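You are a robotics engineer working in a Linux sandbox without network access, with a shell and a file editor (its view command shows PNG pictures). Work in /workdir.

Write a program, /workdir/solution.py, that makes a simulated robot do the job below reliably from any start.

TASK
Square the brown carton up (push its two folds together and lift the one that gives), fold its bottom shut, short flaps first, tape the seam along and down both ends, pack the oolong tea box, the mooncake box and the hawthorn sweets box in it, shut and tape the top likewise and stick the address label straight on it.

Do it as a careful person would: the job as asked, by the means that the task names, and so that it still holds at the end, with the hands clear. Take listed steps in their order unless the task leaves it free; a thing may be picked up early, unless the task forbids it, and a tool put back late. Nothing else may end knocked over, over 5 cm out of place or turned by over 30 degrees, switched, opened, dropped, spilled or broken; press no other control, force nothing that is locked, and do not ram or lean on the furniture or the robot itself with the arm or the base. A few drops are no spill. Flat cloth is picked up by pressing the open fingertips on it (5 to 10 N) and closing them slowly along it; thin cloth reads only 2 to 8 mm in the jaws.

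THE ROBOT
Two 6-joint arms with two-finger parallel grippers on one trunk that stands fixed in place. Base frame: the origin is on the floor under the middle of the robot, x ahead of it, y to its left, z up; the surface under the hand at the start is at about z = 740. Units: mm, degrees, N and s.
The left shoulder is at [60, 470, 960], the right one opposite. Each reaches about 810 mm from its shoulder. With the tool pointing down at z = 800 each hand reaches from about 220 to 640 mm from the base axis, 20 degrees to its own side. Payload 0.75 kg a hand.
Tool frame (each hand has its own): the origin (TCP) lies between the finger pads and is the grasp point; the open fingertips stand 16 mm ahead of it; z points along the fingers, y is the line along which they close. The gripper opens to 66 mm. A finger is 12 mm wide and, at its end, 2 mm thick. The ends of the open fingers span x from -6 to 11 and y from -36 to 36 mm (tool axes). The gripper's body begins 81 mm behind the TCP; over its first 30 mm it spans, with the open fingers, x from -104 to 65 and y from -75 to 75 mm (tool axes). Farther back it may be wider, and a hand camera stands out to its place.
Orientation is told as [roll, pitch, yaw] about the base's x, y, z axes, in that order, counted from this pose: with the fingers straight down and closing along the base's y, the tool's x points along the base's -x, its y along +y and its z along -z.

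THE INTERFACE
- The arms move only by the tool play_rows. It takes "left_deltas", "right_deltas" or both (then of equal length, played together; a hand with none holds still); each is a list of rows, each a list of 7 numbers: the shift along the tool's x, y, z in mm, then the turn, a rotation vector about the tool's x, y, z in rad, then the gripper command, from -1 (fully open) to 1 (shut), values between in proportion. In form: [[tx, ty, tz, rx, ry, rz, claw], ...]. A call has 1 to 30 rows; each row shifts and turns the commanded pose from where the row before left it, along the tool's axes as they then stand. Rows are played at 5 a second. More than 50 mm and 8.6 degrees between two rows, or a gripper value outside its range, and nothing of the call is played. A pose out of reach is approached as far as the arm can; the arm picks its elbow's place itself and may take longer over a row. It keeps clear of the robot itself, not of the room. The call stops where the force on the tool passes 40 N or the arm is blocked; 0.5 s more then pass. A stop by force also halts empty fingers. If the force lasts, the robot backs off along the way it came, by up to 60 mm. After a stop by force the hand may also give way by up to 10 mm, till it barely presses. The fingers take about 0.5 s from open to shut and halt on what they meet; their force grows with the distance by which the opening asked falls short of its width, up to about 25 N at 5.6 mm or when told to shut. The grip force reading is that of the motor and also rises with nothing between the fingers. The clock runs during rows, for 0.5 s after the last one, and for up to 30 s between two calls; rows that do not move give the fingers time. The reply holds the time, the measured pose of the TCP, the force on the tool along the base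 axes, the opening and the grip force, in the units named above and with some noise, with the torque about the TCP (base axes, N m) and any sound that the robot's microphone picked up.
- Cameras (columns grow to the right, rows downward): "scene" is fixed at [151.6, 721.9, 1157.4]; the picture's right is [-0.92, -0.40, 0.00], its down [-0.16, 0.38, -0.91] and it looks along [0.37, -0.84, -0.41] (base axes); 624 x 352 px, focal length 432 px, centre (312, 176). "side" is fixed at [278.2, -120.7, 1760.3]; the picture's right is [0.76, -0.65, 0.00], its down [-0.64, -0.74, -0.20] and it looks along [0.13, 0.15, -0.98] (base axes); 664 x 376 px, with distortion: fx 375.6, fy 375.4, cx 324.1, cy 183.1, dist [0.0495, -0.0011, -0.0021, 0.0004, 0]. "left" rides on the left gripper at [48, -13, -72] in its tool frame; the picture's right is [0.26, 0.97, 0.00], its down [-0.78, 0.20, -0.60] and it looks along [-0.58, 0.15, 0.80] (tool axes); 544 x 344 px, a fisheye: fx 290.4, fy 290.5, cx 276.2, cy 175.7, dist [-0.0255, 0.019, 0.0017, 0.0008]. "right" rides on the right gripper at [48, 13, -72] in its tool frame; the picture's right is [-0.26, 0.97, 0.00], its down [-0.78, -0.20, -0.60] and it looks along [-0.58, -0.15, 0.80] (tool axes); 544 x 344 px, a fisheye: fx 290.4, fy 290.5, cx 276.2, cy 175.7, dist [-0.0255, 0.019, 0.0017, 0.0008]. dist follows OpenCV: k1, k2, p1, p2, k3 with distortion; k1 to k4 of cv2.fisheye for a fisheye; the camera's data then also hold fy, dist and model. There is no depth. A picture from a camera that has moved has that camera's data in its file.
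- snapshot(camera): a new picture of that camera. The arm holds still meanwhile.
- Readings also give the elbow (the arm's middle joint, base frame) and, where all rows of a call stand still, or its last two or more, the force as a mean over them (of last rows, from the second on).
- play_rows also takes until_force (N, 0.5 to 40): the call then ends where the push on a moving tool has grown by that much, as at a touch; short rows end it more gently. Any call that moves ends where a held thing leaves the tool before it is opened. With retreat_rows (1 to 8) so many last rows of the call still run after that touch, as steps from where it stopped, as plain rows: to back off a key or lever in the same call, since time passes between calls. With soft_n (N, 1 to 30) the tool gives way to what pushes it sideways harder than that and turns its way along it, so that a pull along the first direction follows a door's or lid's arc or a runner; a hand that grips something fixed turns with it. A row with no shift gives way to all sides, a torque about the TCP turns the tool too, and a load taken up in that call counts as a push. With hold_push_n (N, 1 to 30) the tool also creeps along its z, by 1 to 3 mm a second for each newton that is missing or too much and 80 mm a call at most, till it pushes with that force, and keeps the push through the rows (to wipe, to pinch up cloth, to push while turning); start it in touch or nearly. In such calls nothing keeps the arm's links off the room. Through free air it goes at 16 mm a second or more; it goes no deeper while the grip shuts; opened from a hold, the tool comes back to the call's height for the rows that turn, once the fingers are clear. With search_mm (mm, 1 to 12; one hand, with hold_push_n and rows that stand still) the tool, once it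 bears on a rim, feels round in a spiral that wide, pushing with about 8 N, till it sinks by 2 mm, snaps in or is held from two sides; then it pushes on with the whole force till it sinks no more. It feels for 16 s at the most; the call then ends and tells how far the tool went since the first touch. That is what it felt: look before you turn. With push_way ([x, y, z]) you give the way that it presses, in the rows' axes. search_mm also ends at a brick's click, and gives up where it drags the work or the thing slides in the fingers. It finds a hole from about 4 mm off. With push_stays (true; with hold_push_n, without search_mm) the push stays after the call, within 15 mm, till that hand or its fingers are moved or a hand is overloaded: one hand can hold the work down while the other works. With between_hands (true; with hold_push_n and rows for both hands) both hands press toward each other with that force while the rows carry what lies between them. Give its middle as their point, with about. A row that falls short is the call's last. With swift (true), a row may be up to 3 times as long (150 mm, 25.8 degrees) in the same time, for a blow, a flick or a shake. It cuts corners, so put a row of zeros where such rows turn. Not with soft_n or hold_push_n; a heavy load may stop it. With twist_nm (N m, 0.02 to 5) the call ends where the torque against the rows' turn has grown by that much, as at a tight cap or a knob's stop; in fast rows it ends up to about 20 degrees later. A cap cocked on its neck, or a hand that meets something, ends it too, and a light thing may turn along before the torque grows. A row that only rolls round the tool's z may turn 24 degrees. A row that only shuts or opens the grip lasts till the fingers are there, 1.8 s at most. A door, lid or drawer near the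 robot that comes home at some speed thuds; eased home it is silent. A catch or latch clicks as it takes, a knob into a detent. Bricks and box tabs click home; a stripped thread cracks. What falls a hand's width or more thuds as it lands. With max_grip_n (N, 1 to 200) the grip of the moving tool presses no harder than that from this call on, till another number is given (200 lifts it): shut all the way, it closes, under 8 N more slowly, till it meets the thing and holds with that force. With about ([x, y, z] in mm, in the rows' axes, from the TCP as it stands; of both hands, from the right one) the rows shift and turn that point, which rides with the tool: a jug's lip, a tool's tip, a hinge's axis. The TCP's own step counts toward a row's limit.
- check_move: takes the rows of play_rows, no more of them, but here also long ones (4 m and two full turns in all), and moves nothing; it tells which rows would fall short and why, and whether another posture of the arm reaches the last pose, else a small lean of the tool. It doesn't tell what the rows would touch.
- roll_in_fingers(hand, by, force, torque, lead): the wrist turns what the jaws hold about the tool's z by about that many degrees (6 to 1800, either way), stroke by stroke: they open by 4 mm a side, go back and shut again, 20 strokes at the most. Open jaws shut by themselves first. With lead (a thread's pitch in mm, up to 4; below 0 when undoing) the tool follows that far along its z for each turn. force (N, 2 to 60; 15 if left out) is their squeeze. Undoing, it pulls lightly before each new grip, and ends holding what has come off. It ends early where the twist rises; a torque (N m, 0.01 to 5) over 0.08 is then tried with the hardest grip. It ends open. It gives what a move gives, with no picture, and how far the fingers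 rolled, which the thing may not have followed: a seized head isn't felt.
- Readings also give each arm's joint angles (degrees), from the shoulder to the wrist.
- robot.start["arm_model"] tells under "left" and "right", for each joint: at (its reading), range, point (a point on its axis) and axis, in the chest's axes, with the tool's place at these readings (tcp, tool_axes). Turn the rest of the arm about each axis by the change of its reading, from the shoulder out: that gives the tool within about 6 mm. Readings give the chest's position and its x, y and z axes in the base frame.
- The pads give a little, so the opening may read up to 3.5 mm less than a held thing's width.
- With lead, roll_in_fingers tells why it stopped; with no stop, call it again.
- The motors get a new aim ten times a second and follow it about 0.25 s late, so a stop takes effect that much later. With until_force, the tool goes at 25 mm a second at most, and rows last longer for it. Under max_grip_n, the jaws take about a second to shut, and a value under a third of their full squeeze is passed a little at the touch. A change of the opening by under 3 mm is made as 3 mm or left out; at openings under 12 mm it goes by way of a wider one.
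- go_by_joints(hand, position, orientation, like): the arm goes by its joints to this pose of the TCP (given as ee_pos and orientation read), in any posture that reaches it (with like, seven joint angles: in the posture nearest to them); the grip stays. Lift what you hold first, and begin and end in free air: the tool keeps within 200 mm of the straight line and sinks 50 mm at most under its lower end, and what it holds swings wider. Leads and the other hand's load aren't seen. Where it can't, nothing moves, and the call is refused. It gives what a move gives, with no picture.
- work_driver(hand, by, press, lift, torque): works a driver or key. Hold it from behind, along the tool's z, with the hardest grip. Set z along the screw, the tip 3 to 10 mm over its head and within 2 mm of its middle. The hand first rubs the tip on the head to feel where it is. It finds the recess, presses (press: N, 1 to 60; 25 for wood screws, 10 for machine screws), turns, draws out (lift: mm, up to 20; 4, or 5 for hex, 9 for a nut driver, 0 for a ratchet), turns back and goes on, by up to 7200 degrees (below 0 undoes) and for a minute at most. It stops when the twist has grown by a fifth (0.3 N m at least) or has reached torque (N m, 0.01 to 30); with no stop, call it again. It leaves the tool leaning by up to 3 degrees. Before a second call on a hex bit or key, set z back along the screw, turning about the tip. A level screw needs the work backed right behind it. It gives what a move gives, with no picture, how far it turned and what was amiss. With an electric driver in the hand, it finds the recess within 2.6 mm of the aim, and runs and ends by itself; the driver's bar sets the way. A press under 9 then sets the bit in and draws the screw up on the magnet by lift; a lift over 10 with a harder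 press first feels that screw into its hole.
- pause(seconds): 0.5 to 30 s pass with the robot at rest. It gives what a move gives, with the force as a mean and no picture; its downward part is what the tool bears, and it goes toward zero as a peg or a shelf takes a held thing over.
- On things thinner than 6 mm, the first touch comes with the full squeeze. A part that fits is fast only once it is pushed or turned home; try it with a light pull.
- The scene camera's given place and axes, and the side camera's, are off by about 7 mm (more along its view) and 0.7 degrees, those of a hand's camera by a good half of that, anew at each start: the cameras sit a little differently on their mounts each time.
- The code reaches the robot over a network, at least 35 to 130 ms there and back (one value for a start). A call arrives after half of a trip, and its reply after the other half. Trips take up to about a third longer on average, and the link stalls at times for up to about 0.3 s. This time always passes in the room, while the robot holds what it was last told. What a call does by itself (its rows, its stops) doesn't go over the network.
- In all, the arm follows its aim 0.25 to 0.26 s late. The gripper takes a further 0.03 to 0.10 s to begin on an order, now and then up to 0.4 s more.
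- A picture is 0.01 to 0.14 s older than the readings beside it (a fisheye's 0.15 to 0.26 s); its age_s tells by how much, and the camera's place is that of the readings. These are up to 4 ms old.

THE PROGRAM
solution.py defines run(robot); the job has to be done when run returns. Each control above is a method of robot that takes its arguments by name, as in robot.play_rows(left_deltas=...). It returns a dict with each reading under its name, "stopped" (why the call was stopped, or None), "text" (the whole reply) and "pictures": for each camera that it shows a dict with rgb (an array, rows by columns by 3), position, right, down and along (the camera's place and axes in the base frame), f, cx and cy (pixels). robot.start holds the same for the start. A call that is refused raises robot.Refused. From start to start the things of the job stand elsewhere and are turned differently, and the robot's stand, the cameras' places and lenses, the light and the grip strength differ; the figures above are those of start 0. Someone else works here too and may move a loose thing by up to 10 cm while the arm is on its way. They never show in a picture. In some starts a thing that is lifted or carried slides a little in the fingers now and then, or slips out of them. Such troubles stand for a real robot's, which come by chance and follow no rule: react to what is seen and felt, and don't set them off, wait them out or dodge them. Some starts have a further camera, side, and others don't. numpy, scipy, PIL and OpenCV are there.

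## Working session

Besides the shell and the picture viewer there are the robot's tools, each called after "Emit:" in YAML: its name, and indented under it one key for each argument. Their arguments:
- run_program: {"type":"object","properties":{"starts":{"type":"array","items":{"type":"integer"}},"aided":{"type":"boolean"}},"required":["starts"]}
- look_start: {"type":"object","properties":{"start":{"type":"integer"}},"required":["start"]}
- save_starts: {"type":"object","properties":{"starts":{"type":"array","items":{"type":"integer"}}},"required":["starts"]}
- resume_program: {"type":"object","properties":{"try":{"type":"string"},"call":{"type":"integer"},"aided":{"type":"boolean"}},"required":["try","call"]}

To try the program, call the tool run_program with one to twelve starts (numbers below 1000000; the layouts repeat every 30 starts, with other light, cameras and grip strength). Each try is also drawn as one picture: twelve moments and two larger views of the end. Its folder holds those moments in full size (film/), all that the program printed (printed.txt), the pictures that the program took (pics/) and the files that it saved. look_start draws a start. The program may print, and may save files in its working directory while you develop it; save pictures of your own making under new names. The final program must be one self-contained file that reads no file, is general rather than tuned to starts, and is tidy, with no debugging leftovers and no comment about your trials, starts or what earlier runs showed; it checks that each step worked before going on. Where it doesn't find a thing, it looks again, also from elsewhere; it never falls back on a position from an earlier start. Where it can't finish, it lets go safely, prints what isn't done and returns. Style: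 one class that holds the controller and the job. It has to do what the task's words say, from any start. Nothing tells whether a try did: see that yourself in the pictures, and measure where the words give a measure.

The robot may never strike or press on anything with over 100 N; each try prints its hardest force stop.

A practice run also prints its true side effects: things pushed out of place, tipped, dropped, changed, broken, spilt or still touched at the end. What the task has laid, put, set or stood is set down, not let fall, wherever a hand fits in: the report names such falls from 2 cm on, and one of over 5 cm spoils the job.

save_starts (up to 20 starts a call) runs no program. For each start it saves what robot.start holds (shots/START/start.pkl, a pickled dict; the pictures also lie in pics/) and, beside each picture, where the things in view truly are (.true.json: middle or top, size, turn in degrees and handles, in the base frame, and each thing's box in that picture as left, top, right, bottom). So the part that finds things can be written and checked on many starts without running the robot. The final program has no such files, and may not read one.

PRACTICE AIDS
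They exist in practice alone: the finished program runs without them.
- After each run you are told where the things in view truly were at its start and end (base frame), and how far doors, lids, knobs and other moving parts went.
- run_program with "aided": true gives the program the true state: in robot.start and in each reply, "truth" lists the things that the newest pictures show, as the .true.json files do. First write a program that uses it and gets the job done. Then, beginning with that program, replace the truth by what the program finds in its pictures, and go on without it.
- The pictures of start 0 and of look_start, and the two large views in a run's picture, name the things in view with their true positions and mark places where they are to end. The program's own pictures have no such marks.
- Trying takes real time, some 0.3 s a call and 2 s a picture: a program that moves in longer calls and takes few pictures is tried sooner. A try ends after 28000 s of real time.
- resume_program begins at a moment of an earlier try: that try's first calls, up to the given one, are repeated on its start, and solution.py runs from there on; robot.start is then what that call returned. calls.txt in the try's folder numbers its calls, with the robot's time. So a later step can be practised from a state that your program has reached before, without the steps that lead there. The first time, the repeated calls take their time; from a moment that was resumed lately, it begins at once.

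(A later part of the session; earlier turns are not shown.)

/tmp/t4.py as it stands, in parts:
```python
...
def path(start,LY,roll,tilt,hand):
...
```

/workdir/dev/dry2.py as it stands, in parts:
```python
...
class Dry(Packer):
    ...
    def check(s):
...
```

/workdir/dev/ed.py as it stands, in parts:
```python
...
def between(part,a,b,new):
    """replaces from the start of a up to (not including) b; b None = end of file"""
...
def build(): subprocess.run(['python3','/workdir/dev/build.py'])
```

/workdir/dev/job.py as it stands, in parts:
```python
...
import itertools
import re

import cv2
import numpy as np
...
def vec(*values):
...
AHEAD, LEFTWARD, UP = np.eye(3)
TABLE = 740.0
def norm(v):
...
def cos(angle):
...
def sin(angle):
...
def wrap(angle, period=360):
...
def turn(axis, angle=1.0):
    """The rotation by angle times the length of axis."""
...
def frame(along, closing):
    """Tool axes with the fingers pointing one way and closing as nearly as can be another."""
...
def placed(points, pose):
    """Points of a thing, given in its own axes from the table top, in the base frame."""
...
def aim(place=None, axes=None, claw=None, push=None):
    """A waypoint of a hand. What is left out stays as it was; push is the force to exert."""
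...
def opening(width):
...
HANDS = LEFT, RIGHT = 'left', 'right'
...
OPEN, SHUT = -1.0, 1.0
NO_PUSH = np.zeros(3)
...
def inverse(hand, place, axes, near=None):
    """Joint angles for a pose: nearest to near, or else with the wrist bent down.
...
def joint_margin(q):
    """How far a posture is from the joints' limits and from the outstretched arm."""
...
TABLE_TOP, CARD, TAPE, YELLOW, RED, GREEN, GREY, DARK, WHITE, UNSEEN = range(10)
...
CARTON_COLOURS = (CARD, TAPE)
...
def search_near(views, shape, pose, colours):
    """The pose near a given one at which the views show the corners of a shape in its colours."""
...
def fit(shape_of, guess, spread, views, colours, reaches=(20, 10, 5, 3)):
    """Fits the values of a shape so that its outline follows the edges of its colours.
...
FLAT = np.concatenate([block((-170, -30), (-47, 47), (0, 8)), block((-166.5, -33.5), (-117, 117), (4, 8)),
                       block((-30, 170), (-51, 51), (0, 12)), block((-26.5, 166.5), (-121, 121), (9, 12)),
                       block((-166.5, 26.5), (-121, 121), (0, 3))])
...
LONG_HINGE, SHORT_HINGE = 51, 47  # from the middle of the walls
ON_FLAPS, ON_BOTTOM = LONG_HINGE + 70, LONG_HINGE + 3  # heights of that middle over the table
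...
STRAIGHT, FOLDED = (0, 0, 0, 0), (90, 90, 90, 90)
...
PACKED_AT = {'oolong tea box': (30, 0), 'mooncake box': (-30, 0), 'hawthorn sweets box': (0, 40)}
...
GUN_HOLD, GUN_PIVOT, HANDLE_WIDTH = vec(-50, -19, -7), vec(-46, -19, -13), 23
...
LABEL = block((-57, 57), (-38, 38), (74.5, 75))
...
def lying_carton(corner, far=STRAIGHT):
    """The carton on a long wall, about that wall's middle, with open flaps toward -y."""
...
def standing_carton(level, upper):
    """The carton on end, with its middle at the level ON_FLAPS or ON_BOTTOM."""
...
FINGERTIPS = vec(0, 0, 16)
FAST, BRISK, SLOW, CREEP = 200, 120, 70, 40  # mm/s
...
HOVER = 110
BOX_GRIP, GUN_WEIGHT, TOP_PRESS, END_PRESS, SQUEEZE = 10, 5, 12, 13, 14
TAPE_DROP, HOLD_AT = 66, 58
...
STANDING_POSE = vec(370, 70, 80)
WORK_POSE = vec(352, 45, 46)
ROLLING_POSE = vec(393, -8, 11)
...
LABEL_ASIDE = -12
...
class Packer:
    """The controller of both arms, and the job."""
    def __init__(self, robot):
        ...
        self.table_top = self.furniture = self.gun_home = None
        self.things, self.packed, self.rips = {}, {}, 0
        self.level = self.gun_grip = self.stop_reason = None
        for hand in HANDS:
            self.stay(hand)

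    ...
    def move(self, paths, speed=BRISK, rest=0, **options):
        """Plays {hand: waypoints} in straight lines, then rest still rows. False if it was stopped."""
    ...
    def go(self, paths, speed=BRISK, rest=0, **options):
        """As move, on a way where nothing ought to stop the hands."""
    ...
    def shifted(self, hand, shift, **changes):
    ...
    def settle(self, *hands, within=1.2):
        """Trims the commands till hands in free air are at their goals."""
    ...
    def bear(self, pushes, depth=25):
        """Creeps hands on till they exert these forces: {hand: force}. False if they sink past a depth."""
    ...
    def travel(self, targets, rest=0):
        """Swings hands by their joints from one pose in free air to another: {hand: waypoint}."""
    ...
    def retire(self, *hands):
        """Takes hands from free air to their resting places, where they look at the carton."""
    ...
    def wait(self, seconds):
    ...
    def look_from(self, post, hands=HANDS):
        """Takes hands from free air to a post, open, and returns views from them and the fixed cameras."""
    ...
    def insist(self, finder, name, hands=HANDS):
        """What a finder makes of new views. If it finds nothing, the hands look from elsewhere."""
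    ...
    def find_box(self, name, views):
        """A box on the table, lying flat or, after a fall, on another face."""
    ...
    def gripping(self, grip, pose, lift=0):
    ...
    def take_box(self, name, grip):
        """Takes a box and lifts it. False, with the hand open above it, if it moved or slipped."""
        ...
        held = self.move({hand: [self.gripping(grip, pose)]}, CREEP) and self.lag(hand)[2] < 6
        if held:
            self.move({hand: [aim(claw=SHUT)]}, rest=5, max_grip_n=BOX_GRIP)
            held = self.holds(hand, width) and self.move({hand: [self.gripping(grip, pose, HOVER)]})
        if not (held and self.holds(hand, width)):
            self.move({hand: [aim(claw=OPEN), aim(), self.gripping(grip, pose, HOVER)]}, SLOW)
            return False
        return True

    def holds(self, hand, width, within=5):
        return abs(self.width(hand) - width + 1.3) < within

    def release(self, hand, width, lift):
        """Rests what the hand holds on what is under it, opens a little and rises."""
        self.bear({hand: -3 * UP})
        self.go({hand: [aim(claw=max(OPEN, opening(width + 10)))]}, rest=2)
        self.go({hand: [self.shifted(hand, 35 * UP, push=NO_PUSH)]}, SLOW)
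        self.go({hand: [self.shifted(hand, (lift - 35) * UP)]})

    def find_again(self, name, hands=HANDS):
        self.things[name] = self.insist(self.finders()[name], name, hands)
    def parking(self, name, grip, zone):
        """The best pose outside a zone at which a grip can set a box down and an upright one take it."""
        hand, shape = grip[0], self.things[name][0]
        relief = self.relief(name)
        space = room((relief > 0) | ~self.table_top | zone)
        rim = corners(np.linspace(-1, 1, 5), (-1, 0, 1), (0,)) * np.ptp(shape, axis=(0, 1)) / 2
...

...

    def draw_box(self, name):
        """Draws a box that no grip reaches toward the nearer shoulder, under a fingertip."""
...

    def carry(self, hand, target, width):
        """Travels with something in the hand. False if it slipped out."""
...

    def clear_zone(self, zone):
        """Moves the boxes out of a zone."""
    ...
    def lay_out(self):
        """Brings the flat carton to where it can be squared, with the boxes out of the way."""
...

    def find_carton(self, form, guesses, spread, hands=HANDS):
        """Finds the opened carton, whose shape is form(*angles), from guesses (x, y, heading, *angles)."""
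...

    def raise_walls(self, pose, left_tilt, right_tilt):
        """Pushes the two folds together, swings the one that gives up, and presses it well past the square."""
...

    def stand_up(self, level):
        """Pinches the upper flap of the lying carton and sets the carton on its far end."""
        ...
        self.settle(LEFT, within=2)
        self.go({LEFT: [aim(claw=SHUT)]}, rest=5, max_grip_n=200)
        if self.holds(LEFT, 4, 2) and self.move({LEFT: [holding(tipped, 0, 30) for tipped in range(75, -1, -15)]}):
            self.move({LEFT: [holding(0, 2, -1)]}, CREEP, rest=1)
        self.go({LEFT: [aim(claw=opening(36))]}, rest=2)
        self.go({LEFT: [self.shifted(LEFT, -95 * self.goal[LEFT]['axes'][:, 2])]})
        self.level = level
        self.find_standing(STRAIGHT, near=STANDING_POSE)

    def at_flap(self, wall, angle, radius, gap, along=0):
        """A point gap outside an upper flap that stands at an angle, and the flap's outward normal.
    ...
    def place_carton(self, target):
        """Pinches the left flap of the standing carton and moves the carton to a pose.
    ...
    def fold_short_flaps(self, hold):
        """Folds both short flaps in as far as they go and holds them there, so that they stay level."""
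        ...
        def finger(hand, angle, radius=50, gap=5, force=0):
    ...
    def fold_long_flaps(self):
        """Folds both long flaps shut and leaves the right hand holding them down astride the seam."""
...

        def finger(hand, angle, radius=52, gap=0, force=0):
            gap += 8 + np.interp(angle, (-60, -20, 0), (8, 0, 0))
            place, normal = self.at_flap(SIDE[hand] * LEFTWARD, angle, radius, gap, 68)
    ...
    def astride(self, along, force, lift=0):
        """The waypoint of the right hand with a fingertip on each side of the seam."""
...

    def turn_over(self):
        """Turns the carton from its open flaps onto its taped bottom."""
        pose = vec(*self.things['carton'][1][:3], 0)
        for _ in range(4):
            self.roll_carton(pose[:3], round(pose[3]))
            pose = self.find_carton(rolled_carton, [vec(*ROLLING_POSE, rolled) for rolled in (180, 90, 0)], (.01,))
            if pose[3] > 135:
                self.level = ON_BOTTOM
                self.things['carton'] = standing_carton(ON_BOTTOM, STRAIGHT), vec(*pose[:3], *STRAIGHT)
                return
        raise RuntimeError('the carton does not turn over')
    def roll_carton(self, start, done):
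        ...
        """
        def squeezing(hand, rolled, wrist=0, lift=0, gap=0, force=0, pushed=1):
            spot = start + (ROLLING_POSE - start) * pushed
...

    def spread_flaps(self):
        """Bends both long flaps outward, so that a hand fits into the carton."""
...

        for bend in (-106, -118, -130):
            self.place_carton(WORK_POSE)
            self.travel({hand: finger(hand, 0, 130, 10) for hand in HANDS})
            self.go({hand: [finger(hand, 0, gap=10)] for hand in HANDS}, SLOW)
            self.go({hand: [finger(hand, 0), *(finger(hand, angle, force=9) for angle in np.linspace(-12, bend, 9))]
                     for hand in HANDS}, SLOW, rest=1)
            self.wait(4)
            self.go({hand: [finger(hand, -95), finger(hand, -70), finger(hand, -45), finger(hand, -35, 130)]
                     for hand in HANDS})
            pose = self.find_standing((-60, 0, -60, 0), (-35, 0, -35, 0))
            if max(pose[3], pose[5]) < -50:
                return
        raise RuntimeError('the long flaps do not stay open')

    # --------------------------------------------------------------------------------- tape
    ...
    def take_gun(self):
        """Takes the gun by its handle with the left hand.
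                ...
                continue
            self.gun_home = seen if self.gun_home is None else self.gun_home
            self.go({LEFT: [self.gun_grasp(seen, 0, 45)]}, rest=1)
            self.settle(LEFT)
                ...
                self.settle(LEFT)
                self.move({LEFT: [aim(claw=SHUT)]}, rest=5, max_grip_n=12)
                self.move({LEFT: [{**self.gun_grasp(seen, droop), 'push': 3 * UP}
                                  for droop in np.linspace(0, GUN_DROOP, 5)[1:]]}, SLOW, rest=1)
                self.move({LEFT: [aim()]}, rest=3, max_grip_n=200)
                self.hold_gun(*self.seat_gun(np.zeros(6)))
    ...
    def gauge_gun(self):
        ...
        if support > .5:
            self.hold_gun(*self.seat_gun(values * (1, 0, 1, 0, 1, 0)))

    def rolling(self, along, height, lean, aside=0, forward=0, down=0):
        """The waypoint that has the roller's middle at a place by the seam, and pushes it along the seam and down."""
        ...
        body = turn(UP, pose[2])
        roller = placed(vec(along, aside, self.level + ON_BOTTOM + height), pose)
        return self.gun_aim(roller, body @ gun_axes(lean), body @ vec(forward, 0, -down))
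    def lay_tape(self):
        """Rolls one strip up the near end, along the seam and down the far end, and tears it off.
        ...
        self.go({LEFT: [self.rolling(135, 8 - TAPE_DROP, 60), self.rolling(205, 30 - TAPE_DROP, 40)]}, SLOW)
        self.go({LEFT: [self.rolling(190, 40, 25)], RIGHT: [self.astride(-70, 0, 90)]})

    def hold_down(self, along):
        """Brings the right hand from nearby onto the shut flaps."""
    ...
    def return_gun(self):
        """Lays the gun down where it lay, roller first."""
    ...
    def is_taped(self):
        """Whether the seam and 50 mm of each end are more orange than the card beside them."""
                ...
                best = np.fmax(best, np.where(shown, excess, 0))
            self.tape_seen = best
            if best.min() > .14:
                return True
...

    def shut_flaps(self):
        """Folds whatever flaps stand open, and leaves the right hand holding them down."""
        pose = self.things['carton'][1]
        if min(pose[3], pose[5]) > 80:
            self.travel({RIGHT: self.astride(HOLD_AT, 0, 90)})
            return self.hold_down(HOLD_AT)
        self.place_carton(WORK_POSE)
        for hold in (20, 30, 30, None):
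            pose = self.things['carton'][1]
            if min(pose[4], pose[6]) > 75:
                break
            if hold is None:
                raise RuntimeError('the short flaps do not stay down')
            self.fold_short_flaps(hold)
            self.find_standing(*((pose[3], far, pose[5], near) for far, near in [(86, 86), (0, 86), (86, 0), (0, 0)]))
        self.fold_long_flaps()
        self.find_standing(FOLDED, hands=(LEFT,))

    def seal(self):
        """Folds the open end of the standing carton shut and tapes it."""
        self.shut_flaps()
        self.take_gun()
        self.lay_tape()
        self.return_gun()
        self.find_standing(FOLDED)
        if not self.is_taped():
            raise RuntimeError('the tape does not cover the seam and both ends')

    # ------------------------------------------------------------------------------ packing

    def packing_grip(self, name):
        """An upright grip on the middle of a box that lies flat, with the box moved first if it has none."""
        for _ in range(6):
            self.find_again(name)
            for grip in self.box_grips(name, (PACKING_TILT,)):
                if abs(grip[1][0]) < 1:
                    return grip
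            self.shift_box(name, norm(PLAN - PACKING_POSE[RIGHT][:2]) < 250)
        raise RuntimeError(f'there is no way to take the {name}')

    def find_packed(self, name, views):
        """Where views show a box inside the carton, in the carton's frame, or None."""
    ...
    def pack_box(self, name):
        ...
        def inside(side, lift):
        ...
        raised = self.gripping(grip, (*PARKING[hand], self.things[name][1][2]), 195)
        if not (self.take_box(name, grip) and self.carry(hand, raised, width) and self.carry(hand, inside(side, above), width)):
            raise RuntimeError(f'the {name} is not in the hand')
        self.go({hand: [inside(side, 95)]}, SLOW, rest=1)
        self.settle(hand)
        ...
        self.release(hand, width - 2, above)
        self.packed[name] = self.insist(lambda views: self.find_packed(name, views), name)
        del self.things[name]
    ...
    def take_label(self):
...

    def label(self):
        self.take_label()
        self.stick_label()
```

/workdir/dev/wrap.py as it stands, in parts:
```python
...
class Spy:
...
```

```bash
cd /workdir; cp -r dev/src /tmp/src_before_steps; cat > /tmp/e.py <<'E'
import sys; sys.path.insert(0,'dev'); from ed import *
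# ---- core
rep('30','BOX_GRIP, GUN_WEIGHT, TOP_PRESS, END_PRESS, SQUEEZE = 10, 5, 12, 13, 14','BOX_GRIP, GUN_WEIGHT, TOP_PRESS, END_PRESS, SQUEEZE = 10, 5, 14, 13, 14')
rep('30','''        self.things, self.packed, self.rips = {}, {}, 0
        self.level = self.gun_grip = self.stop_reason = None
''','''        self.things, self.packed, self.taped = {}, {}, set()
        self.level = self.gun_grip = self.held_box = self.stop_reason = None
        self.attempt = self.rips = self.bad_strips = 0
''')
# ---- table
rep('40','''        if held:
            self.move({hand: [aim(claw=SHUT)]}, rest=5, max_grip_n=BOX_GRIP)
            held = self.holds(hand, width) and self.move({hand: [self.gripping(grip, pose, HOVER)]})
        if not (held and self.holds(hand, width)):
            self.move({hand: [aim(claw=OPEN), aim(), self.gripping(grip, pose, HOVER)]}, SLOW)
            return False
        return True
''','''        if held:
            self.move({hand: [aim(claw=SHUT)]}, rest=5, max_grip_n=BOX_GRIP)
            held = self.holds(hand, width) and self.move({hand: [self.gripping(grip, pose, HOVER)]})
        if not (held and self.holds(hand, width)):
            self.move({hand: [aim(claw=OPEN), aim(), self.gripping(grip, pose, HOVER)]}, SLOW)
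            return False
        self.held_box = name, grip
        return True

    def set_box_down(self, pose):
        """Carries the held box to a pose on the table."""
        name, grip = self.held_box
        hand, shape = grip[0], self.things[name][0]
        self.travel({hand: self.gripping(grip, pose, HOVER)})
        self.go({hand: [self.gripping(grip, pose, 30)]})
        self.go({hand: [self.gripping(grip, pose, 2)]}, CREEP)
        self.things[name] = shape, pose
        self.release(hand, np.ptp(shape[..., 1]), HOVER)
''')
rep('40','''        self.bear({hand: -3 * UP})
        self.go({hand: [aim(claw=max''','''        self.bear({hand: -3 * UP})
        self.held_box = None
        self.go({hand: [aim(claw=max''')
between('40','''        hand, shape = grip[0], self.things[name][0]
        width = np.ptp(shape[..., 1])
        if self.take_box(name, grip) and self.carry''','    def draw_box','''        if not self.take_box(name, grip):
            return self.find_again(name)
        self.set_box_down(pose)
        if grip[0] == LEFT:
            self.retire(LEFT)

''')
between('40','    def carry(self','    def clear_zone','')
# ---- carton
between('50','    def find_carton','    def raise_walls','''    def find_carton(self, form, guesses, hands=HANDS):
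        """Finds the opened carton, whose shape is form(*angles), from guesses (x, y, heading, *angles).

        An angle that is guessed as 90 or 180 is held there.
        """
        def finder(views):
            found = []
            for moved, guess in itertools.product((False, True), guesses):
                if moved:
                    guess = search_near(views, form(*guess[3:]), guess, CARTON_COLOURS)
                spread = (15, 15, 8, *np.where(np.isin(guess[3:].round(1), (90, 180)), .001, 10))
                found.append(fit(lambda v: placed(form(*v[3:]), v), guess, spread, views, CARTON_COLOURS))
                if found[-1][1] > .85 or len(found) >= len(guesses) and max(entry[1] for entry in found) > .7:
                    break
            values, support = max(found, key=lambda entry: entry[1])
            return (form(*values[3:]), values) if support > .6 else None

        self.things['carton'] = self.insist(finder, 'carton', hands)
        return self.things['carton'][1]

    def find_standing(self, *flaps, near=None, hands=HANDS):
        """Finds the standing carton. flaps are guesses of its upper flaps' angles."""
        near = self.things['carton'][1] if near is None else near
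        return self.find_carton(lambda *upper: standing_carton(self.level, upper),
                                [vec(*near[:3], *upper) for upper in flaps or [near[3:]]], hands)

    def square(self):
        """Opens the flat or half open carton into a tube."""
        if self.things['carton'][0] is FLAT:
            self.lay_out()
            flat = self.things['carton'][1]
            self.things['carton'] = lying_carton(2), vec(*placed(-70 * AHEAD, flat)[:2], flat[2], 0)
        self.raise_walls(self.things['carton'][1], *[(14, 40), (11, 35), (17, 44)][self.attempt % 3])

    def is_square(self):
        shape, pose = self.things['carton']
        if shape is not FLAT:
            pushed = vec(*placed(130 * AHEAD, pose)[:2], pose[2], 88)
            corner = self.find_carton(lying_carton, [pushed, *(vec(*pose[:3], angle) for angle in (2, 25, 50))])[3]
            if corner > 8:
                return corner > 82
        self.find_again('carton')
        return False

''')
between('50','    def stand_up','    def at_flap','''    def stand_up(self):
        """Pinches the upper flap of the lying carton and sets the carton on its far end."""
        pose = self.things['carton'][1]
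        start = vec(*placed(70 * cos(pose[3]) * AHEAD, pose)[:2], wrap(pose[2] + 180))
        skew = np.clip(55 - start[2], -18, 18)
        grip = frame(vec(sin(skew), 0, -cos(skew)), -LEFTWARD)

        def holding(tipped, lead=0, lift=0, back=0, claw=None):
            spot = STANDING_POSE + (start - STANDING_POSE) * tipped / 90
            middle = placed(UP * (ON_FLAPS * cos(tipped) + 73 * sin(tipped) + lift), spot)
            axes = turn(UP, spot[2]) @ turn(AHEAD, lead - tipped) @ grip
            flap = turn(UP, spot[2]) @ turn(AHEAD, -tipped) @ vec(0, -71.5, LONG_HINGE + 24)
            return aim(middle + flap - back * axes[:, 2] * (1, 1, tipped < 45), axes, claw)

        self.travel({LEFT: holding(90, 30, 90, 100, OPEN)})
        self.go({LEFT: [holding(90, 24, 12, 95), holding(90, 18, 5, 45)]})
        self.go({LEFT: [holding(90, 10, 2)]}, SLOW, rest=1)
        self.settle(LEFT, within=2)
        self.pinch(LEFT)
        self.go({LEFT: [holding(tipped, 0, 30) for tipped in range(75, -1, -15)]})
        self.go({LEFT: [holding(0, 2, -1)]}, CREEP, rest=1)
        self.go({LEFT: [aim(claw=opening(36))]}, rest=2)
        self.go({LEFT: [self.shifted(LEFT, -95 * self.goal[LEFT]['axes'][:, 2])]})

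    def pinch(self, hand):
        self.go({hand: [aim(claw=SHUT)]}, rest=5, max_grip_n=200)
        if not self.holds(hand, 4, 2):
            raise RuntimeError('the flap is not between the fingers')

    def is_standing(self):
        """Whether the carton stands on its open flaps, or still lies."""
        lying, self.level = self.things['carton'][1], ON_FLAPS
        pose = self.find_carton(lambda *angles: standing_carton(ON_FLAPS, angles) if angles[1:] else lying_carton(*angles),
                                [vec(*STANDING_POSE, *STRAIGHT), lying, vec(*STANDING_POSE - (0, 0, 180), lying[3])])
        return len(pose) > 4

''')
rep('50','''            self.go({LEFT: [aim(claw=SHUT)]}, rest=5, max_grip_n=200)
            if self.holds(LEFT, 4, 2):
                swing = turn(UP, target[2] - pose[2])
                end = placed(0 * UP, target) + swing @ (place - placed(0 * UP, pose))
                self.move({LEFT: [aim(place + 6 * UP), aim(end + 6 * UP, swing @ axes), aim(end)]}, SLOW, rest=1)
''','''            self.pinch(LEFT)
            swing = turn(UP, target[2] - pose[2])
            end = placed(0 * UP, target) + swing @ (place - placed(0 * UP, pose))
            self.go({LEFT: [aim(place + 6 * UP), aim(end + 6 * UP, swing @ axes), aim(end)]}, SLOW, rest=1)
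''')
between('50','    def turn_over','        def squeezing','''    def turn_over(self):
        """Pushes the carton clear of the shelf and rolls it on by quarter turns, squeezed between its long walls.

        The right hand's shut fingers are the pivot. The left hand's two fingertips bear and turn
        the carton, for which they must stand nearly square on its wall.
        """
        pose = self.things['carton'][1]
        start, done = pose[:3], 90 if len(pose) == 4 and pose[3] > 45 else 0

''')
between('50','    def spread_flaps','        def finger(hand, angle, radius=52, gap=0, force=0):\n            gap += np.interp(angle, (-20','''    def is_upright(self):
        """Whether the carton stands on its taped bottom, or on an end wall, or still on its open flaps."""
        guesses = [vec(*ROLLING_POSE, rolled) for rolled in (180, 90, 0)]
        pose = self.find_carton(rolled_carton, [*guesses, vec(*self.things['carton'][1][:3], 0)])
        if pose[3] > 135:
            self.level = ON_BOTTOM
            self.things['carton'] = standing_carton(ON_BOTTOM, STRAIGHT), vec(*pose[:3], *STRAIGHT)
        return pose[3] > 135

    def spread_flaps(self):
        """Bends both long flaps outward, so that a hand fits into the carton."""
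''')
between('50','        for bend in (-106',None,'''        self.place_carton(WORK_POSE)
        bends = np.linspace(-12, -106 - 12 * min(self.attempt, 2), 9)
        self.travel({hand: finger(hand, 0, 130, 10) for hand in HANDS})
        self.go({hand: [finger(hand, 0, gap=10)] for hand in HANDS}, SLOW)
        self.go({hand: [finger(hand, 0), *(finger(hand, angle, force=9) for angle in bends)] for hand in HANDS},
                SLOW, rest=1)
        self.wait(4)
        self.go({hand: [finger(hand, -95), finger(hand, -70), finger(hand, -45), finger(hand, -35, 130)] for hand in HANDS})

    def is_spread(self):
        pose = self.find_standing(*((right, 0, left, 0) for right, left in [(-60, -60), (-35, -35), (-60, 0), (0, -60), (0, 0)]))
        return max(pose[3], pose[5]) < -50
''')
# ---- tape
rep('60','''            self.gun_home = seen if self.gun_home is None else self.gun_home
''','')
rep('60','''                self.move({LEFT: [aim(claw=SHUT)]}, rest=5, max_grip_n=12)
''','''                self.move({LEFT: [aim(claw=SHUT)]}, rest=5, max_grip_n=12)
                if self.gun_home is None and self.holds(LEFT, HANDLE_WIDTH, 7):
                    self.gun_home = seen
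''')
rep('60','values * (1, 0, 1, 0, 1, 0)','values * (.4, 0, .7, 0, 1, 0)')
rep('60','''        roller = placed(vec(along, aside, self.level''','''        aside += (0, -6, 6)[self.bad_strips % 3] + np.interp(along, (-110, -80, 60, 110), (2, -1, -2, -5))
        roller = placed(vec(along, aside, self.level''')
rep('60',"            self.tape_seen = best\n","")
rep('60','''        self.go({LEFT: [self.rolling(190, 40, 25)], RIGHT: [self.astride(-70, 0, 90)]})
''','''        self.go({LEFT: [self.rolling(190, 40, 25)], RIGHT: [self.astride(-70, 0, 90)]})
        self.bad_strips += 1
''')
between('60','    def shut_flaps',None,'''    def shut_flaps(self):
        """Folds whatever flaps stand open, and leaves the right hand holding them down."""
        pose = self.things['carton'][1]
        if max(pose[3], pose[5]) < 25:
            self.place_carton(WORK_POSE)
            for hold in (20, 30, 30, None):
                pose = self.things['carton'][1]
                if min(pose[4], pose[6]) > 75:
                    break
                if hold is None:
                    raise RuntimeError('the short flaps do not stay down')
                self.fold_short_flaps(hold)
                self.find_standing(*((pose[3], far, pose[5], near) for far, near in [(86, 86), (0, 86), (86, 0), (0, 0)]))
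        if min(pose[3], pose[5]) > 80:
            self.travel({RIGHT: self.astride(HOLD_AT, 0, 90)})
            self.hold_down(HOLD_AT)
        else:
            self.fold_long_flaps()
        pose = self.find_standing(FOLDED, (pose[3], 90, 90, 90), (90, 90, pose[5], 90), hands=(LEFT,))
        if min(pose[3:]) < 80:
            raise RuntimeError('a long flap has stayed open')

    def seal(self):
        """Folds the open end of the standing carton shut, tapes it and puts the gun back, as far as that is not done."""
        if self.level not in self.taped:
            self.shut_flaps()
        self.take_gun()
        if self.level not in self.taped:
            self.lay_tape()
        self.return_gun()

    def is_sealed(self):
        before = self.things['carton'][1][3:]
        pose = self.find_standing(FOLDED, before, *((angle, 86, angle, 86) for angle in (70, 45, 20, -10, -40)))
        if min(pose[3:]) > 80 and self.is_taped():
            self.taped.add(self.level)
            self.bad_strips = 0
        if self.gun_home is not None:
            self.find_again('gun')
            off = self.things['gun'][1] - self.gun_home
            if norm(off[:2]) < 24 and abs(wrap(off[2])) < 12:
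                self.gun_home = None
        return self.level in self.taped and self.gun_home is None
''')
# ---- pack
rep('70','''        if not (self.take_box(name, grip) and self.carry(hand, raised, width) and self.carry(hand, inside(side, above), width)):
            raise RuntimeError(f'the {name} is not in the hand')
''','''        if not self.take_box(name, grip):
            raise RuntimeError(f'the {name} is not in the hand')
        self.travel({hand: raised})
        self.travel({hand: inside(side, above)})
''')
between('70','        self.packed[name] = self.insist',None,'''
    def is_packed(self, name):
        """Whether a box is in the carton, or else on the table."""
        self.find_standing()

        def finder(views):
            spot = self.find_packed(name, views)
            return self.find_box(name, views) if spot is None else (None, spot)

        shape, place = self.insist(finder, name)
        if shape is None:
            self.packed[name] = place
            del self.things[name]
        return shape is None
''')
# ---- label
between('80','    def label(self)',None,'''    def label(self):
        self.take_label()
        self.stick_label()

    def is_labelled(self):
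        """Whether the label lies on the carton, parallel to the seam."""
        pose = self.find_standing(FOLDED)
        shape = LABEL + UP * (2 * ON_BOTTOM - 76)
        for post in [REST, *ELSEWHERE]:
            guess = vec(*placed(LABEL_ASIDE * LEFTWARD, pose)[:2], pose[2])
            seen, support = fit(lambda v: placed(shape, v), guess, (15, 15, 10), self.look_from(post), (WHITE,))
            if support > .5:
                return abs(seen[2] - pose[2]) < 10
        return False
''')
open('dev/src/90_job.py','w').write('''    # -------------------------------------------------------------------------- the whole job

    def back_off(self, hand, loaded):
        """Draws a hand back along its fingers and up, as far as its joints allow."""
        claw = self.goal[hand]['claw']
        self.move({hand: [aim(claw=claw if loaded else min(claw, opening(20)), push=NO_PUSH)]}, rest=2)
        for way, distance in (-self.goal[hand]['axes'][:, 2], 0 if loaded else 50), (UP, 150):
            goal, free = self.goal[hand], 0
            while free < distance and (goal['place'] + free * way)[2] < TABLE + 400 and joint_margin(
                    inverse(hand, goal['place'] + (free + 10) * way, goal['axes'], goal['q'])) > 1:
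                free += 10
            self.move({hand: [self.shifted(hand, free * way)]}, SLOW)

    def withdraw(self):
        """Brings both hands to rest from wherever a step has failed, and sets down what they still hold."""
        for _ in range(3):
            try:
                self.wait(1)
                if self.gun_grip is not None and self.width(LEFT) < 10:
                    self.contact[LEFT], self.gun_grip = FINGERTIPS, None
                if self.held_box and self.width(self.held_box[1][0]) < 10:
                    self.held_box = None
                loaded = LEFT if self.gun_grip is not None else self.held_box and self.held_box[1][0]
                for hand in sorted(HANDS, key=lambda hand: -self.pose(hand)[0][2]):
                    self.back_off(hand, hand == loaded)
                self.retire(*(hand for hand in HANDS if hand != loaded))
                if self.gun_grip is not None:
                    self.return_gun()
                elif self.held_box:
                    self.set_box_down(self.things[self.held_box[0]][1])
                return self.retire(*HANDS)
            except (RuntimeError, self.robot.Refused) as trouble:
                print(f'While withdrawing: {trouble}')

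    def steps(self):
        """The job in order: what is to be done, the action, and the check that it has worked."""
        return [('find the things', self.survey, lambda: self.furniture is not None),
                ('square the carton', self.square, self.is_square),
                ('stand it on end', self.stand_up, self.is_standing),
                ('shut and tape the bottom', self.seal, self.is_sealed),
                ('turn the carton over', self.turn_over, self.is_upright),
                ('spread the top flaps', self.spread_flaps, self.is_spread),
                *((f'pack the {name}', partial(self.pack_box, name), partial(self.is_packed, name)) for name in PACKED_AT),
                ('shut and tape the top', self.seal, self.is_sealed),
                ('stick the label on', self.label, self.is_labelled)]

    def achieve(self, task, action, check):
        """Acts till the check finds the task done. False if it never does."""
        for self.attempt in range(6):
            try:
                action()
            except (RuntimeError, self.robot.Refused) as trouble:
                print(f'Trying to {task}: {trouble}')
                self.withdraw()
            try:
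                if check():
                    return True
            except (RuntimeError, self.robot.Refused) as trouble:
                print(f'Checking on the attempt to {task}: {trouble}')
                self.withdraw()
        return False

    def work(self):
        steps = self.steps()
        while steps and self.achieve(*steps[0]):
            steps.pop(0)
        self.withdraw() if steps else self.retire(*HANDS)
        print('Not done: ' + ', '.join(step[0] for step in steps) if steps else 'The job is done.')


def run(robot):
    Packer(robot).work()
''')
rep('00','import re\n','import re\nfrom functools import partial\n')
build()
E
python3 /tmp/e.py; cat dev/build.py; python3 -c "
import sys; sys.path.insert(0,'dev'); import job"; python3 -m pyflakes dev/job.py 2>&1 | head
```

```text
import glob
open('/workdir/dev/job.py','w').write(''.join(open(f).read() for f in sorted(glob.glob('/workdir/dev/src/*.py'))))
python3.13: No module named pyflakes
```

```bash
cd /workdir; cat >> dev/wrap.py <<'E'
def whole(P,upto=99,moves=False):
    """the whole job from the marked step on, with marks and prints"""
    trace(P,moves,True); S=P.steps()
    def wrap_action(name,f):
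        def g():
            try: return f()
            except Exception as e:
                print('FAIL #%d'%P.robot.n,name,repr(e)[:200],[(x.name,x.lineno) for x in traceback.extract_tb(sys.exc_info()[2]) if x.filename.endswith('job.py')][-4:]); show(P); ang(P); raise
        return g
    def wrap_check(name,f):
        def g():
            r=wrap_action('check '+name,f)()
            if not r: print('NOT YET #%d'%P.robot.n,name); ang(P)
            return r
        return g
    try:
        while P.done<min(upto,len(S)):
            name,a,c=S[P.done]
            if not P.achieve(name,wrap_action(name,a),wrap_check(name,c)): print('GAVE UP',name); P.withdraw(); break
            P.done+=1; mark(P,name); ang(P)
            if 'tape' in name: tell(P,'gun')
            if 'pack' in name: tell(P,name[9:])
            if 'label' in name: tell(P,'label')
    except Exception: print('CRASH',traceback.format_exc()[-900:])
    print('\n'*3000)
E
cat > solution.py <<'E'
import sys; sys.path.insert(0,'/workdir/dev')
from wrap import *
def run(robot):
    P=begin(robot); whole(P)
E
cat > dev/s.sh <<'E'
#!/bin/bash
# summary of the last N runs: s.sh N
for d in $(ls -d /workdir/runs/* | tail -${1:-1}); do echo "--- $(basename $d)"; grep -E "^(FAIL|NOT YET|GAVE|CRASH|While|Not done|== call|  File|[A-Za-z]+Error)|!!" $d/printed.txt | grep -v "\['heard: [rip, snap]*'\]" | sed -E 's/== call ([0-9]+) t=([0-9]+) (.*)/[\1 \3]/; s/ the / /g; s/  +/ /g' | cut -c1-${2:-230} | awk '/^\[/{printf "%s ",$0; n=1; next}{if(n)print ""; n=0; print}END{print ""}'; done
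E
chmod +x dev/s.sh
```

```text
(no output)
```

Emit:
run_program:
  starts: [0,4]
  aided: true

```text
start 0: the program ran to its end; ended at 1171 s after 702 calls; force stops 0; side effects: none; picture: runs/084_start0/film.png
truly, at the start (base frame, mm): brown carton middle [423.0, 168.0, 742.0], turned -26.0 degrees; oolong tea box middle [332.0, -155.0, 760.0], turned 71.0 degrees; brown carton inside top [404.0, 128.0, 813.0], turned -26.0 degrees; mooncake box middle [454.0, -150.0, 758.0], turned 154.0 degrees; hawthorn sweets box middle [347.0, -350.0, 756.0], turned 99.0 degrees; address label middle [519.0, -364.0, 815.0], turned -120.0 degrees; label feeder middle [541.0, -377.0, 777.0], turned -120.0 degrees; brown carton left bottom flap middle [360.0, 108.0, 748.0], turned to 0.0 degrees (shut 90.0, open 0.0); brown carton left wall middle [396.0, 181.0, 748.0], turned to 2.0 degrees (shut 90.0, open 0.0); brown carton front bottom flap middle [385.0, 91.0, 742.0], turned to 0.0 degrees (shut 90.0, open 0.0); brown carton left top flap middle [433.0, 255.0, 748.0], turned to 0.0 degrees (shut 90.0, open 0.0); brown carton front top flap middle [462.0, 245.0, 742.0], turned to 0.0 degrees (shut 90.0, open 0.0); brown carton back bottom flap middle [510.0, 28.0, 751.0], turned to 0.0 degrees (shut 90.0, open 0.0); brown carton back wall middle [549.0, 106.0, 751.0], turned to 178.0 degrees (shut 90.0, open 0.0); brown carton right bottom flap middle [539.0, 18.0, 744.0], turned to -0.0 degrees (shut 90.0, open 0.0); brown carton back top flap middle [587.0, 183.0, 751.0], turned to 0.0 degrees (shut 90.0, open 0.0)
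truly, at the end (base frame, mm): brown carton middle [364.0, 41.0, 861.0], turned -150.0 degrees; oolong tea box middle [449.0, -505.0, 760.0], turned 150.0 degrees; brown carton inside top [399.0, -21.0, 906.0], turned -150.0 degrees; mooncake box middle [545.0, -223.0, 758.0], turned -120.0 degrees; hawthorn sweets box middle [347.0, -350.0, 756.0], turned 99.0 degrees; address label middle [519.0, -364.0, 815.0], turned -120.0 degrees; brown carton right bottom flap middle [340.0, -56.0, 908.0], turned to 90.3 degrees (shut 90.0, open 0.0); brown carton back bottom flap middle [413.0, -55.0, 912.0], turned to 90.4 degrees (shut 90.0, open 0.0); brown carton right wall middle [309.0, -73.0, 861.0], turned to 88.0 degrees (shut 90.0, open 0.0); brown carton back wall middle [431.0, -86.0, 861.0], turned to 92.0 degrees (shut 90.0, open 0.0); brown carton front bottom flap middle [381.0, 10.0, 912.0], turned to 90.4 degrees (shut 90.0, open 0.0); brown carton left bottom flap middle [454.0, 12.0, 908.0], turned to 90.3 degrees (shut 90.0, open 0.0); brown carton right top flap middle [309.0, -73.0, 779.0], turned to -0.0 degrees (shut 90.0, open 0.0); brown carton left wall middle [486.0, 28.0, 861.0], turned to 88.0 degrees (shut 90.0, open 0.0); brown carton back top flap middle [431.0, -85.0, 775.0], turned to 0.4 degrees (shut 90.0, open 0.0); brown carton front top flap middle [364.0, 41.0, 775.0], turned to 1.2 degrees (shut 90.0, open 0.0)
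truly, parts that move: brown carton left bottom flap turns from 90 (shut) to 0 (open) degrees: 0 at the start, 0 to 144.4 on the way, 90.3 at the end; brown carton left wall turns from 90 (shut) to 0 (open) degrees: 2 at the start, 2 to 135 on the way, 88 at the end; brown carton front bottom flap turns from 90 (shut) to 0 (open) degrees: 0 at the start, -0.8 to 90.5 on the way, 90.4 at the end; brown carton left top flap turns from 90 (shut) to 0 (open) degrees: 0 at the start, 0 to 0 on the way, -0 at the end; brown carton front top flap turns from 90 (shut) to 0 (open) degrees: 0 at the start, -0.7 to 4.4 on the way, 1.2 at the end; brown carton back bottom flap turns from 90 (shut) to 0 (open) degrees: 0 at the start, -6.7 to 90.4 on the way, 90.4 at the end; brown carton back wall turns from 90 (shut) to 0 (open) degrees: 178 at the start, 45 to 178 on the way, 92 at the end; brown carton right bottom flap turns from 90 (shut) to 0 (open) degrees: -0 at the start, -0.1 to 142.2 on the way, 90.3 at the end

start 4: the program ran to its end; ended at 964 s after 661 calls; force stops 0; side effects: none; picture: runs/084_start4/film.png
truly, at the start (base frame, mm): brown carton middle [424.0, 128.0, 742.0], turned -111.0 degrees; oolong tea box middle [517.0, -423.0, 760.0], turned -174.0 degrees; brown carton inside top [382.0, 144.0, 813.0], turned -111.0 degrees; mooncake box middle [345.0, -193.0, 758.0], turned 24.0 degrees; hawthorn sweets box middle [247.0, -393.0, 756.0], turned 169.0 degrees; address label middle [523.0, -270.0, 815.0], turned -83.0 degrees; brown carton left wall middle [435.0, 156.0, 748.0], turned to 2.0 degrees (shut 90.0, open 0.0); brown carton left bottom flap middle [358.0, 186.0, 748.0], turned to 0.0 degrees (shut 90.0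, open 0.0); brown carton front bottom flap middle [343.0, 159.0, 742.0], turned to 0.0 degrees (shut 90.0, open 0.0); label feeder middle [549.0, -267.0, 777.0], turned -83.0 degrees; brown carton left top flap middle [512.0, 127.0, 748.0], turned to 0.0 degrees (shut 90.0, open 0.0); brown carton front top flap middle [505.0, 98.0, 742.0], turned to 0.0 degrees (shut 90.0, open 0.0); brown carton back wall middle [374.0, -2.0, 751.0], turned to 178.0 degrees (shut 90.0, open 0.0); brown carton back bottom flap middle [294.0, 28.0, 751.0], turned to 0.0 degrees (shut 90.0, open 0.0); brown carton right wall middle [364.0, -31.0, 744.0], turned to 2.0 degrees (shut 90.0, open 0.0); brown carton back top flap middle [455.0, -33.0, 751.0], turned to 0.0 degrees (shut 90.0, open 0.0)
truly, at the end (base frame, mm): brown carton middle [340.0, 29.0, 861.0], turned -124.0 degrees; oolong tea box middle [517.0, -423.0, 760.0], turned -174.0 degrees; brown carton inside top [399.0, -12.0, 906.0], turned -124.0 degrees; mooncake box middle [371.0, -344.0, 758.0], turned 90.0 degrees; hawthorn sweets box middle [247.0, -393.0, 756.0], turned 169.0 degrees; address label middle [523.0, -270.0, 815.0], turned -83.0 degrees; brown carton right bottom flap middle [361.0, -69.0, 908.0], turned to 90.0 degrees (shut 90.0, open 0.0); brown carton right wall middle [340.0, -98.0, 861.0], turned to 87.9 degrees (shut 90.0, open 0.0); brown carton back bottom flap middle [426.0, -36.0, 912.0], turned to 90.3 degrees (shut 90.0, open 0.0); brown carton left bottom flap middle [434.0, 42.0, 908.0], turned to 90.0 degrees (shut 90.0, open 0.0); brown carton front bottom flap middle [369.0, 9.0, 912.0], turned to 90.3 degrees (shut 90.0, open 0.0); brown carton left wall middle [455.0, 70.0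, 861.0], turned to 87.9 degrees (shut 90.0, open 0.0); brown carton back wall middle [455.0, -56.0, 861.0], turned to 92.1 degrees (shut 90.0, open 0.0); brown carton right top flap middle [340.0, -98.0, 779.0], turned to 0.0 degrees (shut 90.0, open 0.0); red tape gun middle [224.0, 64.0, 767.0], turned 84.0 degrees; brown carton front top flap middle [340.0, 29.0, 775.0], turned to 0.6 degrees (shut 90.0, open 0.0)
truly, parts that move: brown carton left wall turns from 90 (shut) to 0 (open) degrees: 2 at the start, 2 to 135 on the way, 87.9 at the end; brown carton left bottom flap turns from 90 (shut) to 0 (open) degrees: 0 at the start, 0 to 142.7 on the way, 90 at the end; brown carton front bottom flap turns from 90 (shut) to 0 (open) degrees: 0 at the start, -0.7 to 90.4 on the way, 90.3 at the end; brown carton left top flap turns from 90 (shut) to 0 (open) degrees: 0 at the start, 0 to 0 on the way, -0 at the end; brown carton front top flap turns from 90 (shut) to 0 (open) degrees: 0 at the start, 0 to 10.8 on the way, 0.6 at the end; brown carton back wall turns from 90 (shut) to 0 (open) degrees: 178 at the start, 45 to 178 on the way, 92.1 at the end; brown carton back bottom flap turns from 90 (shut) to 0 (open) degrees: 0 at the start, -5.9 to 90.4 on the way, 90.3 at the end; brown carton right wall turns from 90 (shut) to 0 (open) degrees: 2 at the start, 2 to 135 on the way, 87.9 at the end
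```

```bash
cd /workdir; dev/s.sh 2
```

```text
--- 084_start0
[36 find things] [127 square carton] [141 stand it on end] 
NOT YET #236 shut and tape bottom
FAIL #279 shut and tape bottom RuntimeError('the left hand does not reach [ 512. 20. 1113.]') [('seal', 1549), ('lay_tape', 1475), ('go', 647), ('move', 619)]
NOT YET #329 shut and tape bottom
FAIL #368 shut and tape bottom RuntimeError('the left hand does not reach [ 507. 15. 1122.]') [('seal', 1549), ('lay_tape', 1475), ('go', 647), ('move', 619)]
NOT YET #420 shut and tape bottom
FAIL #461 shut and tape bottom RuntimeError('the left hand does not reach [ 489. 7. 1119.]') [('seal', 1549), ('lay_tape', 1475), ('go', 647), ('move', 619)]
NOT YET #510 shut and tape bottom
FAIL #553 shut and tape bottom RuntimeError('the left hand does not reach [ 507. 14. 1113.]') [('seal', 1549), ('lay_tape', 1475), ('go', 647), ('move', 619)]
NOT YET #603 shut and tape bottom
FAIL #643 shut and tape bottom RuntimeError('the left hand does not reach [ 499. 9. 1114.]') [('seal', 1549), ('lay_tape', 1475), ('go', 647), ('move', 619)]
NOT YET #693 shut and tape bottom
GAVE UP shut and tape bottom

--- 084_start4
[56 find things] [114 square carton] [129 stand it on end] 
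NOT YET #239 shut and tape bottom
NOT YET #318 shut and tape bottom
NOT YET #416 shut and tape bottom
FAIL #440 shut and tape bottom RuntimeError('the left hand does not reach [ 264. -107. 1140.]') [('seal', 1549), ('lay_tape', 1455), ('go', 647), ('move', 619)]
NOT YET #488 shut and tape bottom
FAIL #511 shut and tape bottom RuntimeError('the left hand does not reach [ 264. -110. 1140.]') [('seal', 1549), ('lay_tape', 1455), ('go', 647), ('move', 619)]
NOT YET #559 shut and tape bottom
 !!#581 ['heard: thud', 'stopped in row 27 (left hand): held thing left tool; commanded pose is now measured one']
FAIL #582 shut and tape bottom RuntimeError('the arm was stopped (stopped in row 27 (left hand): held thing left tool; commanded pose is now measured one)') [('lay_tape', 1452), ('gauge_gun', 1427), ('travel', 710), ('go', 648)]
FAIL #643 check shut and tape bottom RuntimeError('the gun is not to be seen') [('is_sealed', 1559), ('find_again', 957), ('insist', 778)]
GAVE UP shut and tape bottom
```

```bash
cd /workdir; RUN=084_start0 dev/p.sh 127 245; echo; RUN=084_start4 dev/p.sh 114 330
```

```text
== call 127 t=206 square the carton T 430 -13 742 y-90 t0 lw=92
 fit find_carton [371.7 73.2 80.2 -1.9 -0.3 -1.3 0.2] 0.89
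== call 141 t=229 stand it on end T 306 84 861 y-99 t90 lw=89
 fit find_carton [354.1 44.2 46.6 -4. -0.2 0.4 -1.1] 0.90
 fit find_carton [352.3 41.9 45.2 -1.8 85.2 -0.6 87. ] 0.89
 fit find_carton [352.6 45. 44.7 90. 90. 90. 90. ] 0.85
 fit find_gun [560.5 394. 348.5] 0.78
 fit take_gun [560.5 393.6 347.8] 0.83
 fit gauge_gun [ 7.6 1.1 1.3 -4.1 2.5 0.1] 0.83
 !!#195 ['heard: rip']
 !!#197 ['heard: rip']
 !!#198 ['heard: rip']
 !!#205 ['heard: snap']
 fit find_carton [401.3 -9.7 30.1 90. 90. 90. 90. ] 0.81
 fit find_carton [401.3 -9.7 30.1 90. 90. 90. 90. ] 0.81
 fit find_carton [400.9 -10.2 28.7 79.9 87.3 85. 85.3] 0.87
 fit find_gun [563.6 384.8 339.3] 0.94
NOT YET #236 shut and tape the bottom T 374 51 861 y-151 t90 kb=90 fb=90 lb=90 lw=87 rb=90
 fit find_carton [399.9 -11.2 26.5 90. 90. 90. 90. ] 0.87
 fit find_gun [563.9 384.6 339.3] 0.93
 fit take_gun [564.5 385.7 339.3] 0.86
 fit gauge_gun [ 8.2 0.6 2.7 -7.7 0.7 0. ] 0.81

== call 114 t=162 square the carton T 383 21 742 y-90 t0 lw=92
 fit find_carton [371.4 76.4 79.8 -0.2 -0.1 -1. -0.4] 0.93
== call 129 t=184 stand it on end T 291 87 861 y-100 t90 lw=89
 fit find_carton [350.9 43.7 46.6 -1. 0.2 -1.2 -0.4] 0.93
 fit find_carton [349.8 43.1 47.4 -1.1 83.7 -0.5 86.9] 0.89
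 fit find_carton [341.8 49.2 49. 90. 90. 90. 90. ] 0.77
 fit find_carton [342.4 48.3 47.8 19.3 90. 90. 90. ] 0.66
 fit find_carton [341.7 48.8 49.3 90. 90. 55.9 90. ] 0.70
 fit find_gun [447. 422.6 14.4] 0.84
 fit take_gun [448.4 421.9 13.3] 0.81
 fit gauge_gun [ 1.3 -0.2 -1.2 1. 3.4 -0. ] 0.71
 !!#186 ['heard: rip']
 !!#188 ['heard: rip']
 !!#189 ['heard: rip']
 !!#194 ['heard: snap']
 fit find_carton [334.2 47.7 49.8 90. 90. 90. 90. ] 0.87
 fit find_gun [456.5 420.3 13.3] 0.85
NOT YET #239 shut and tape the bottom T 272 95 861 y-131 t90 kb=90 fb=90 lb=90 lw=88 rb=90
 fit find_carton [333.6 48.5 49.9 90. 90. 90. 90. ] 0.88
 fit find_gun [456.4 420. 13.4] 0.88
 fit take_gun [458.3 419.5 12.1] 0.83
 fit gauge_gun [ 5.1 -0.4 -3. 0.6 5.1 -0. ] 0.71
 !!#265 ['heard: rip']
 !!#267 ['heard: rip']
 !!#268 ['heard: rip']
 !!#272 ['heard: rip, snap']
 fit find_carton [329.7 47.5 51.3 90. 90. 90. 90. ] 0.87
 fit find_gun [463.6 418.2 12.2] 0.92
NOT YET #318 shut and tape the bottom T 266 94 861 y-129 t90 kb=90 fb=90 lb=90 lw=88 rb=90
 fit find_carton [329.4 48.4 51.2 90. 90. 90. 90. ] 0.88
 fit find_gun [463.4 418.4 12.3] 0.89
 fit take_gun [465.8 417.7 11. ] 0.81
 fit gauge_gun [ 1.9 -0.1 -1.8 0.8 2.7 -0. ] 0.68
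 fit find_carton [388.8 7. 54.8 90. 90. 90. 90. ] 0.22
 fit find_carton [388.8 7. 54.8 90. 90. 90. 90. ] 0.22
 fit find_carton [373.3 18.4 53.8 79.2 85.1 62.1 86. ] 0.14
 fit find_carton [345.2 36.7 55.7 71.6 86.4 53.7 86. ] 0.11
 fit find_carton [361.8 26. 54.2 39.9 86. -24.7 85. ] 0.17
 fit find_carton [362.4 25.3 54.4 40.2 86.5 -30.9 85.4] 0.18
 fit find_carton [352. 30.9 57. -91.4 83.6 -23.2 86.2] 0.26
 fit find_carton [406.3 -5.4 56.6 90. 90. 90. 90. ] 0.90
 fit find_gun [477.7 418.9 12. ] 0.88
```

```bash
cd /workdir; cat > solution.py <<'E'
import sys; sys.path.insert(0,'/workdir/dev')
from wrap import *
def run(robot):
    P=begin(robot); trace(P,('lay_tape',),True); self=P
    def extra(): roller(P); seat(P)
    P.extra=extra
    def rest():
        P.take_gun(); P.lay_tape()
    steps(P,('shut',P.shut_flaps),('tape',rest))
    print('\n'*3000)
E
```

```text
(no output)
```

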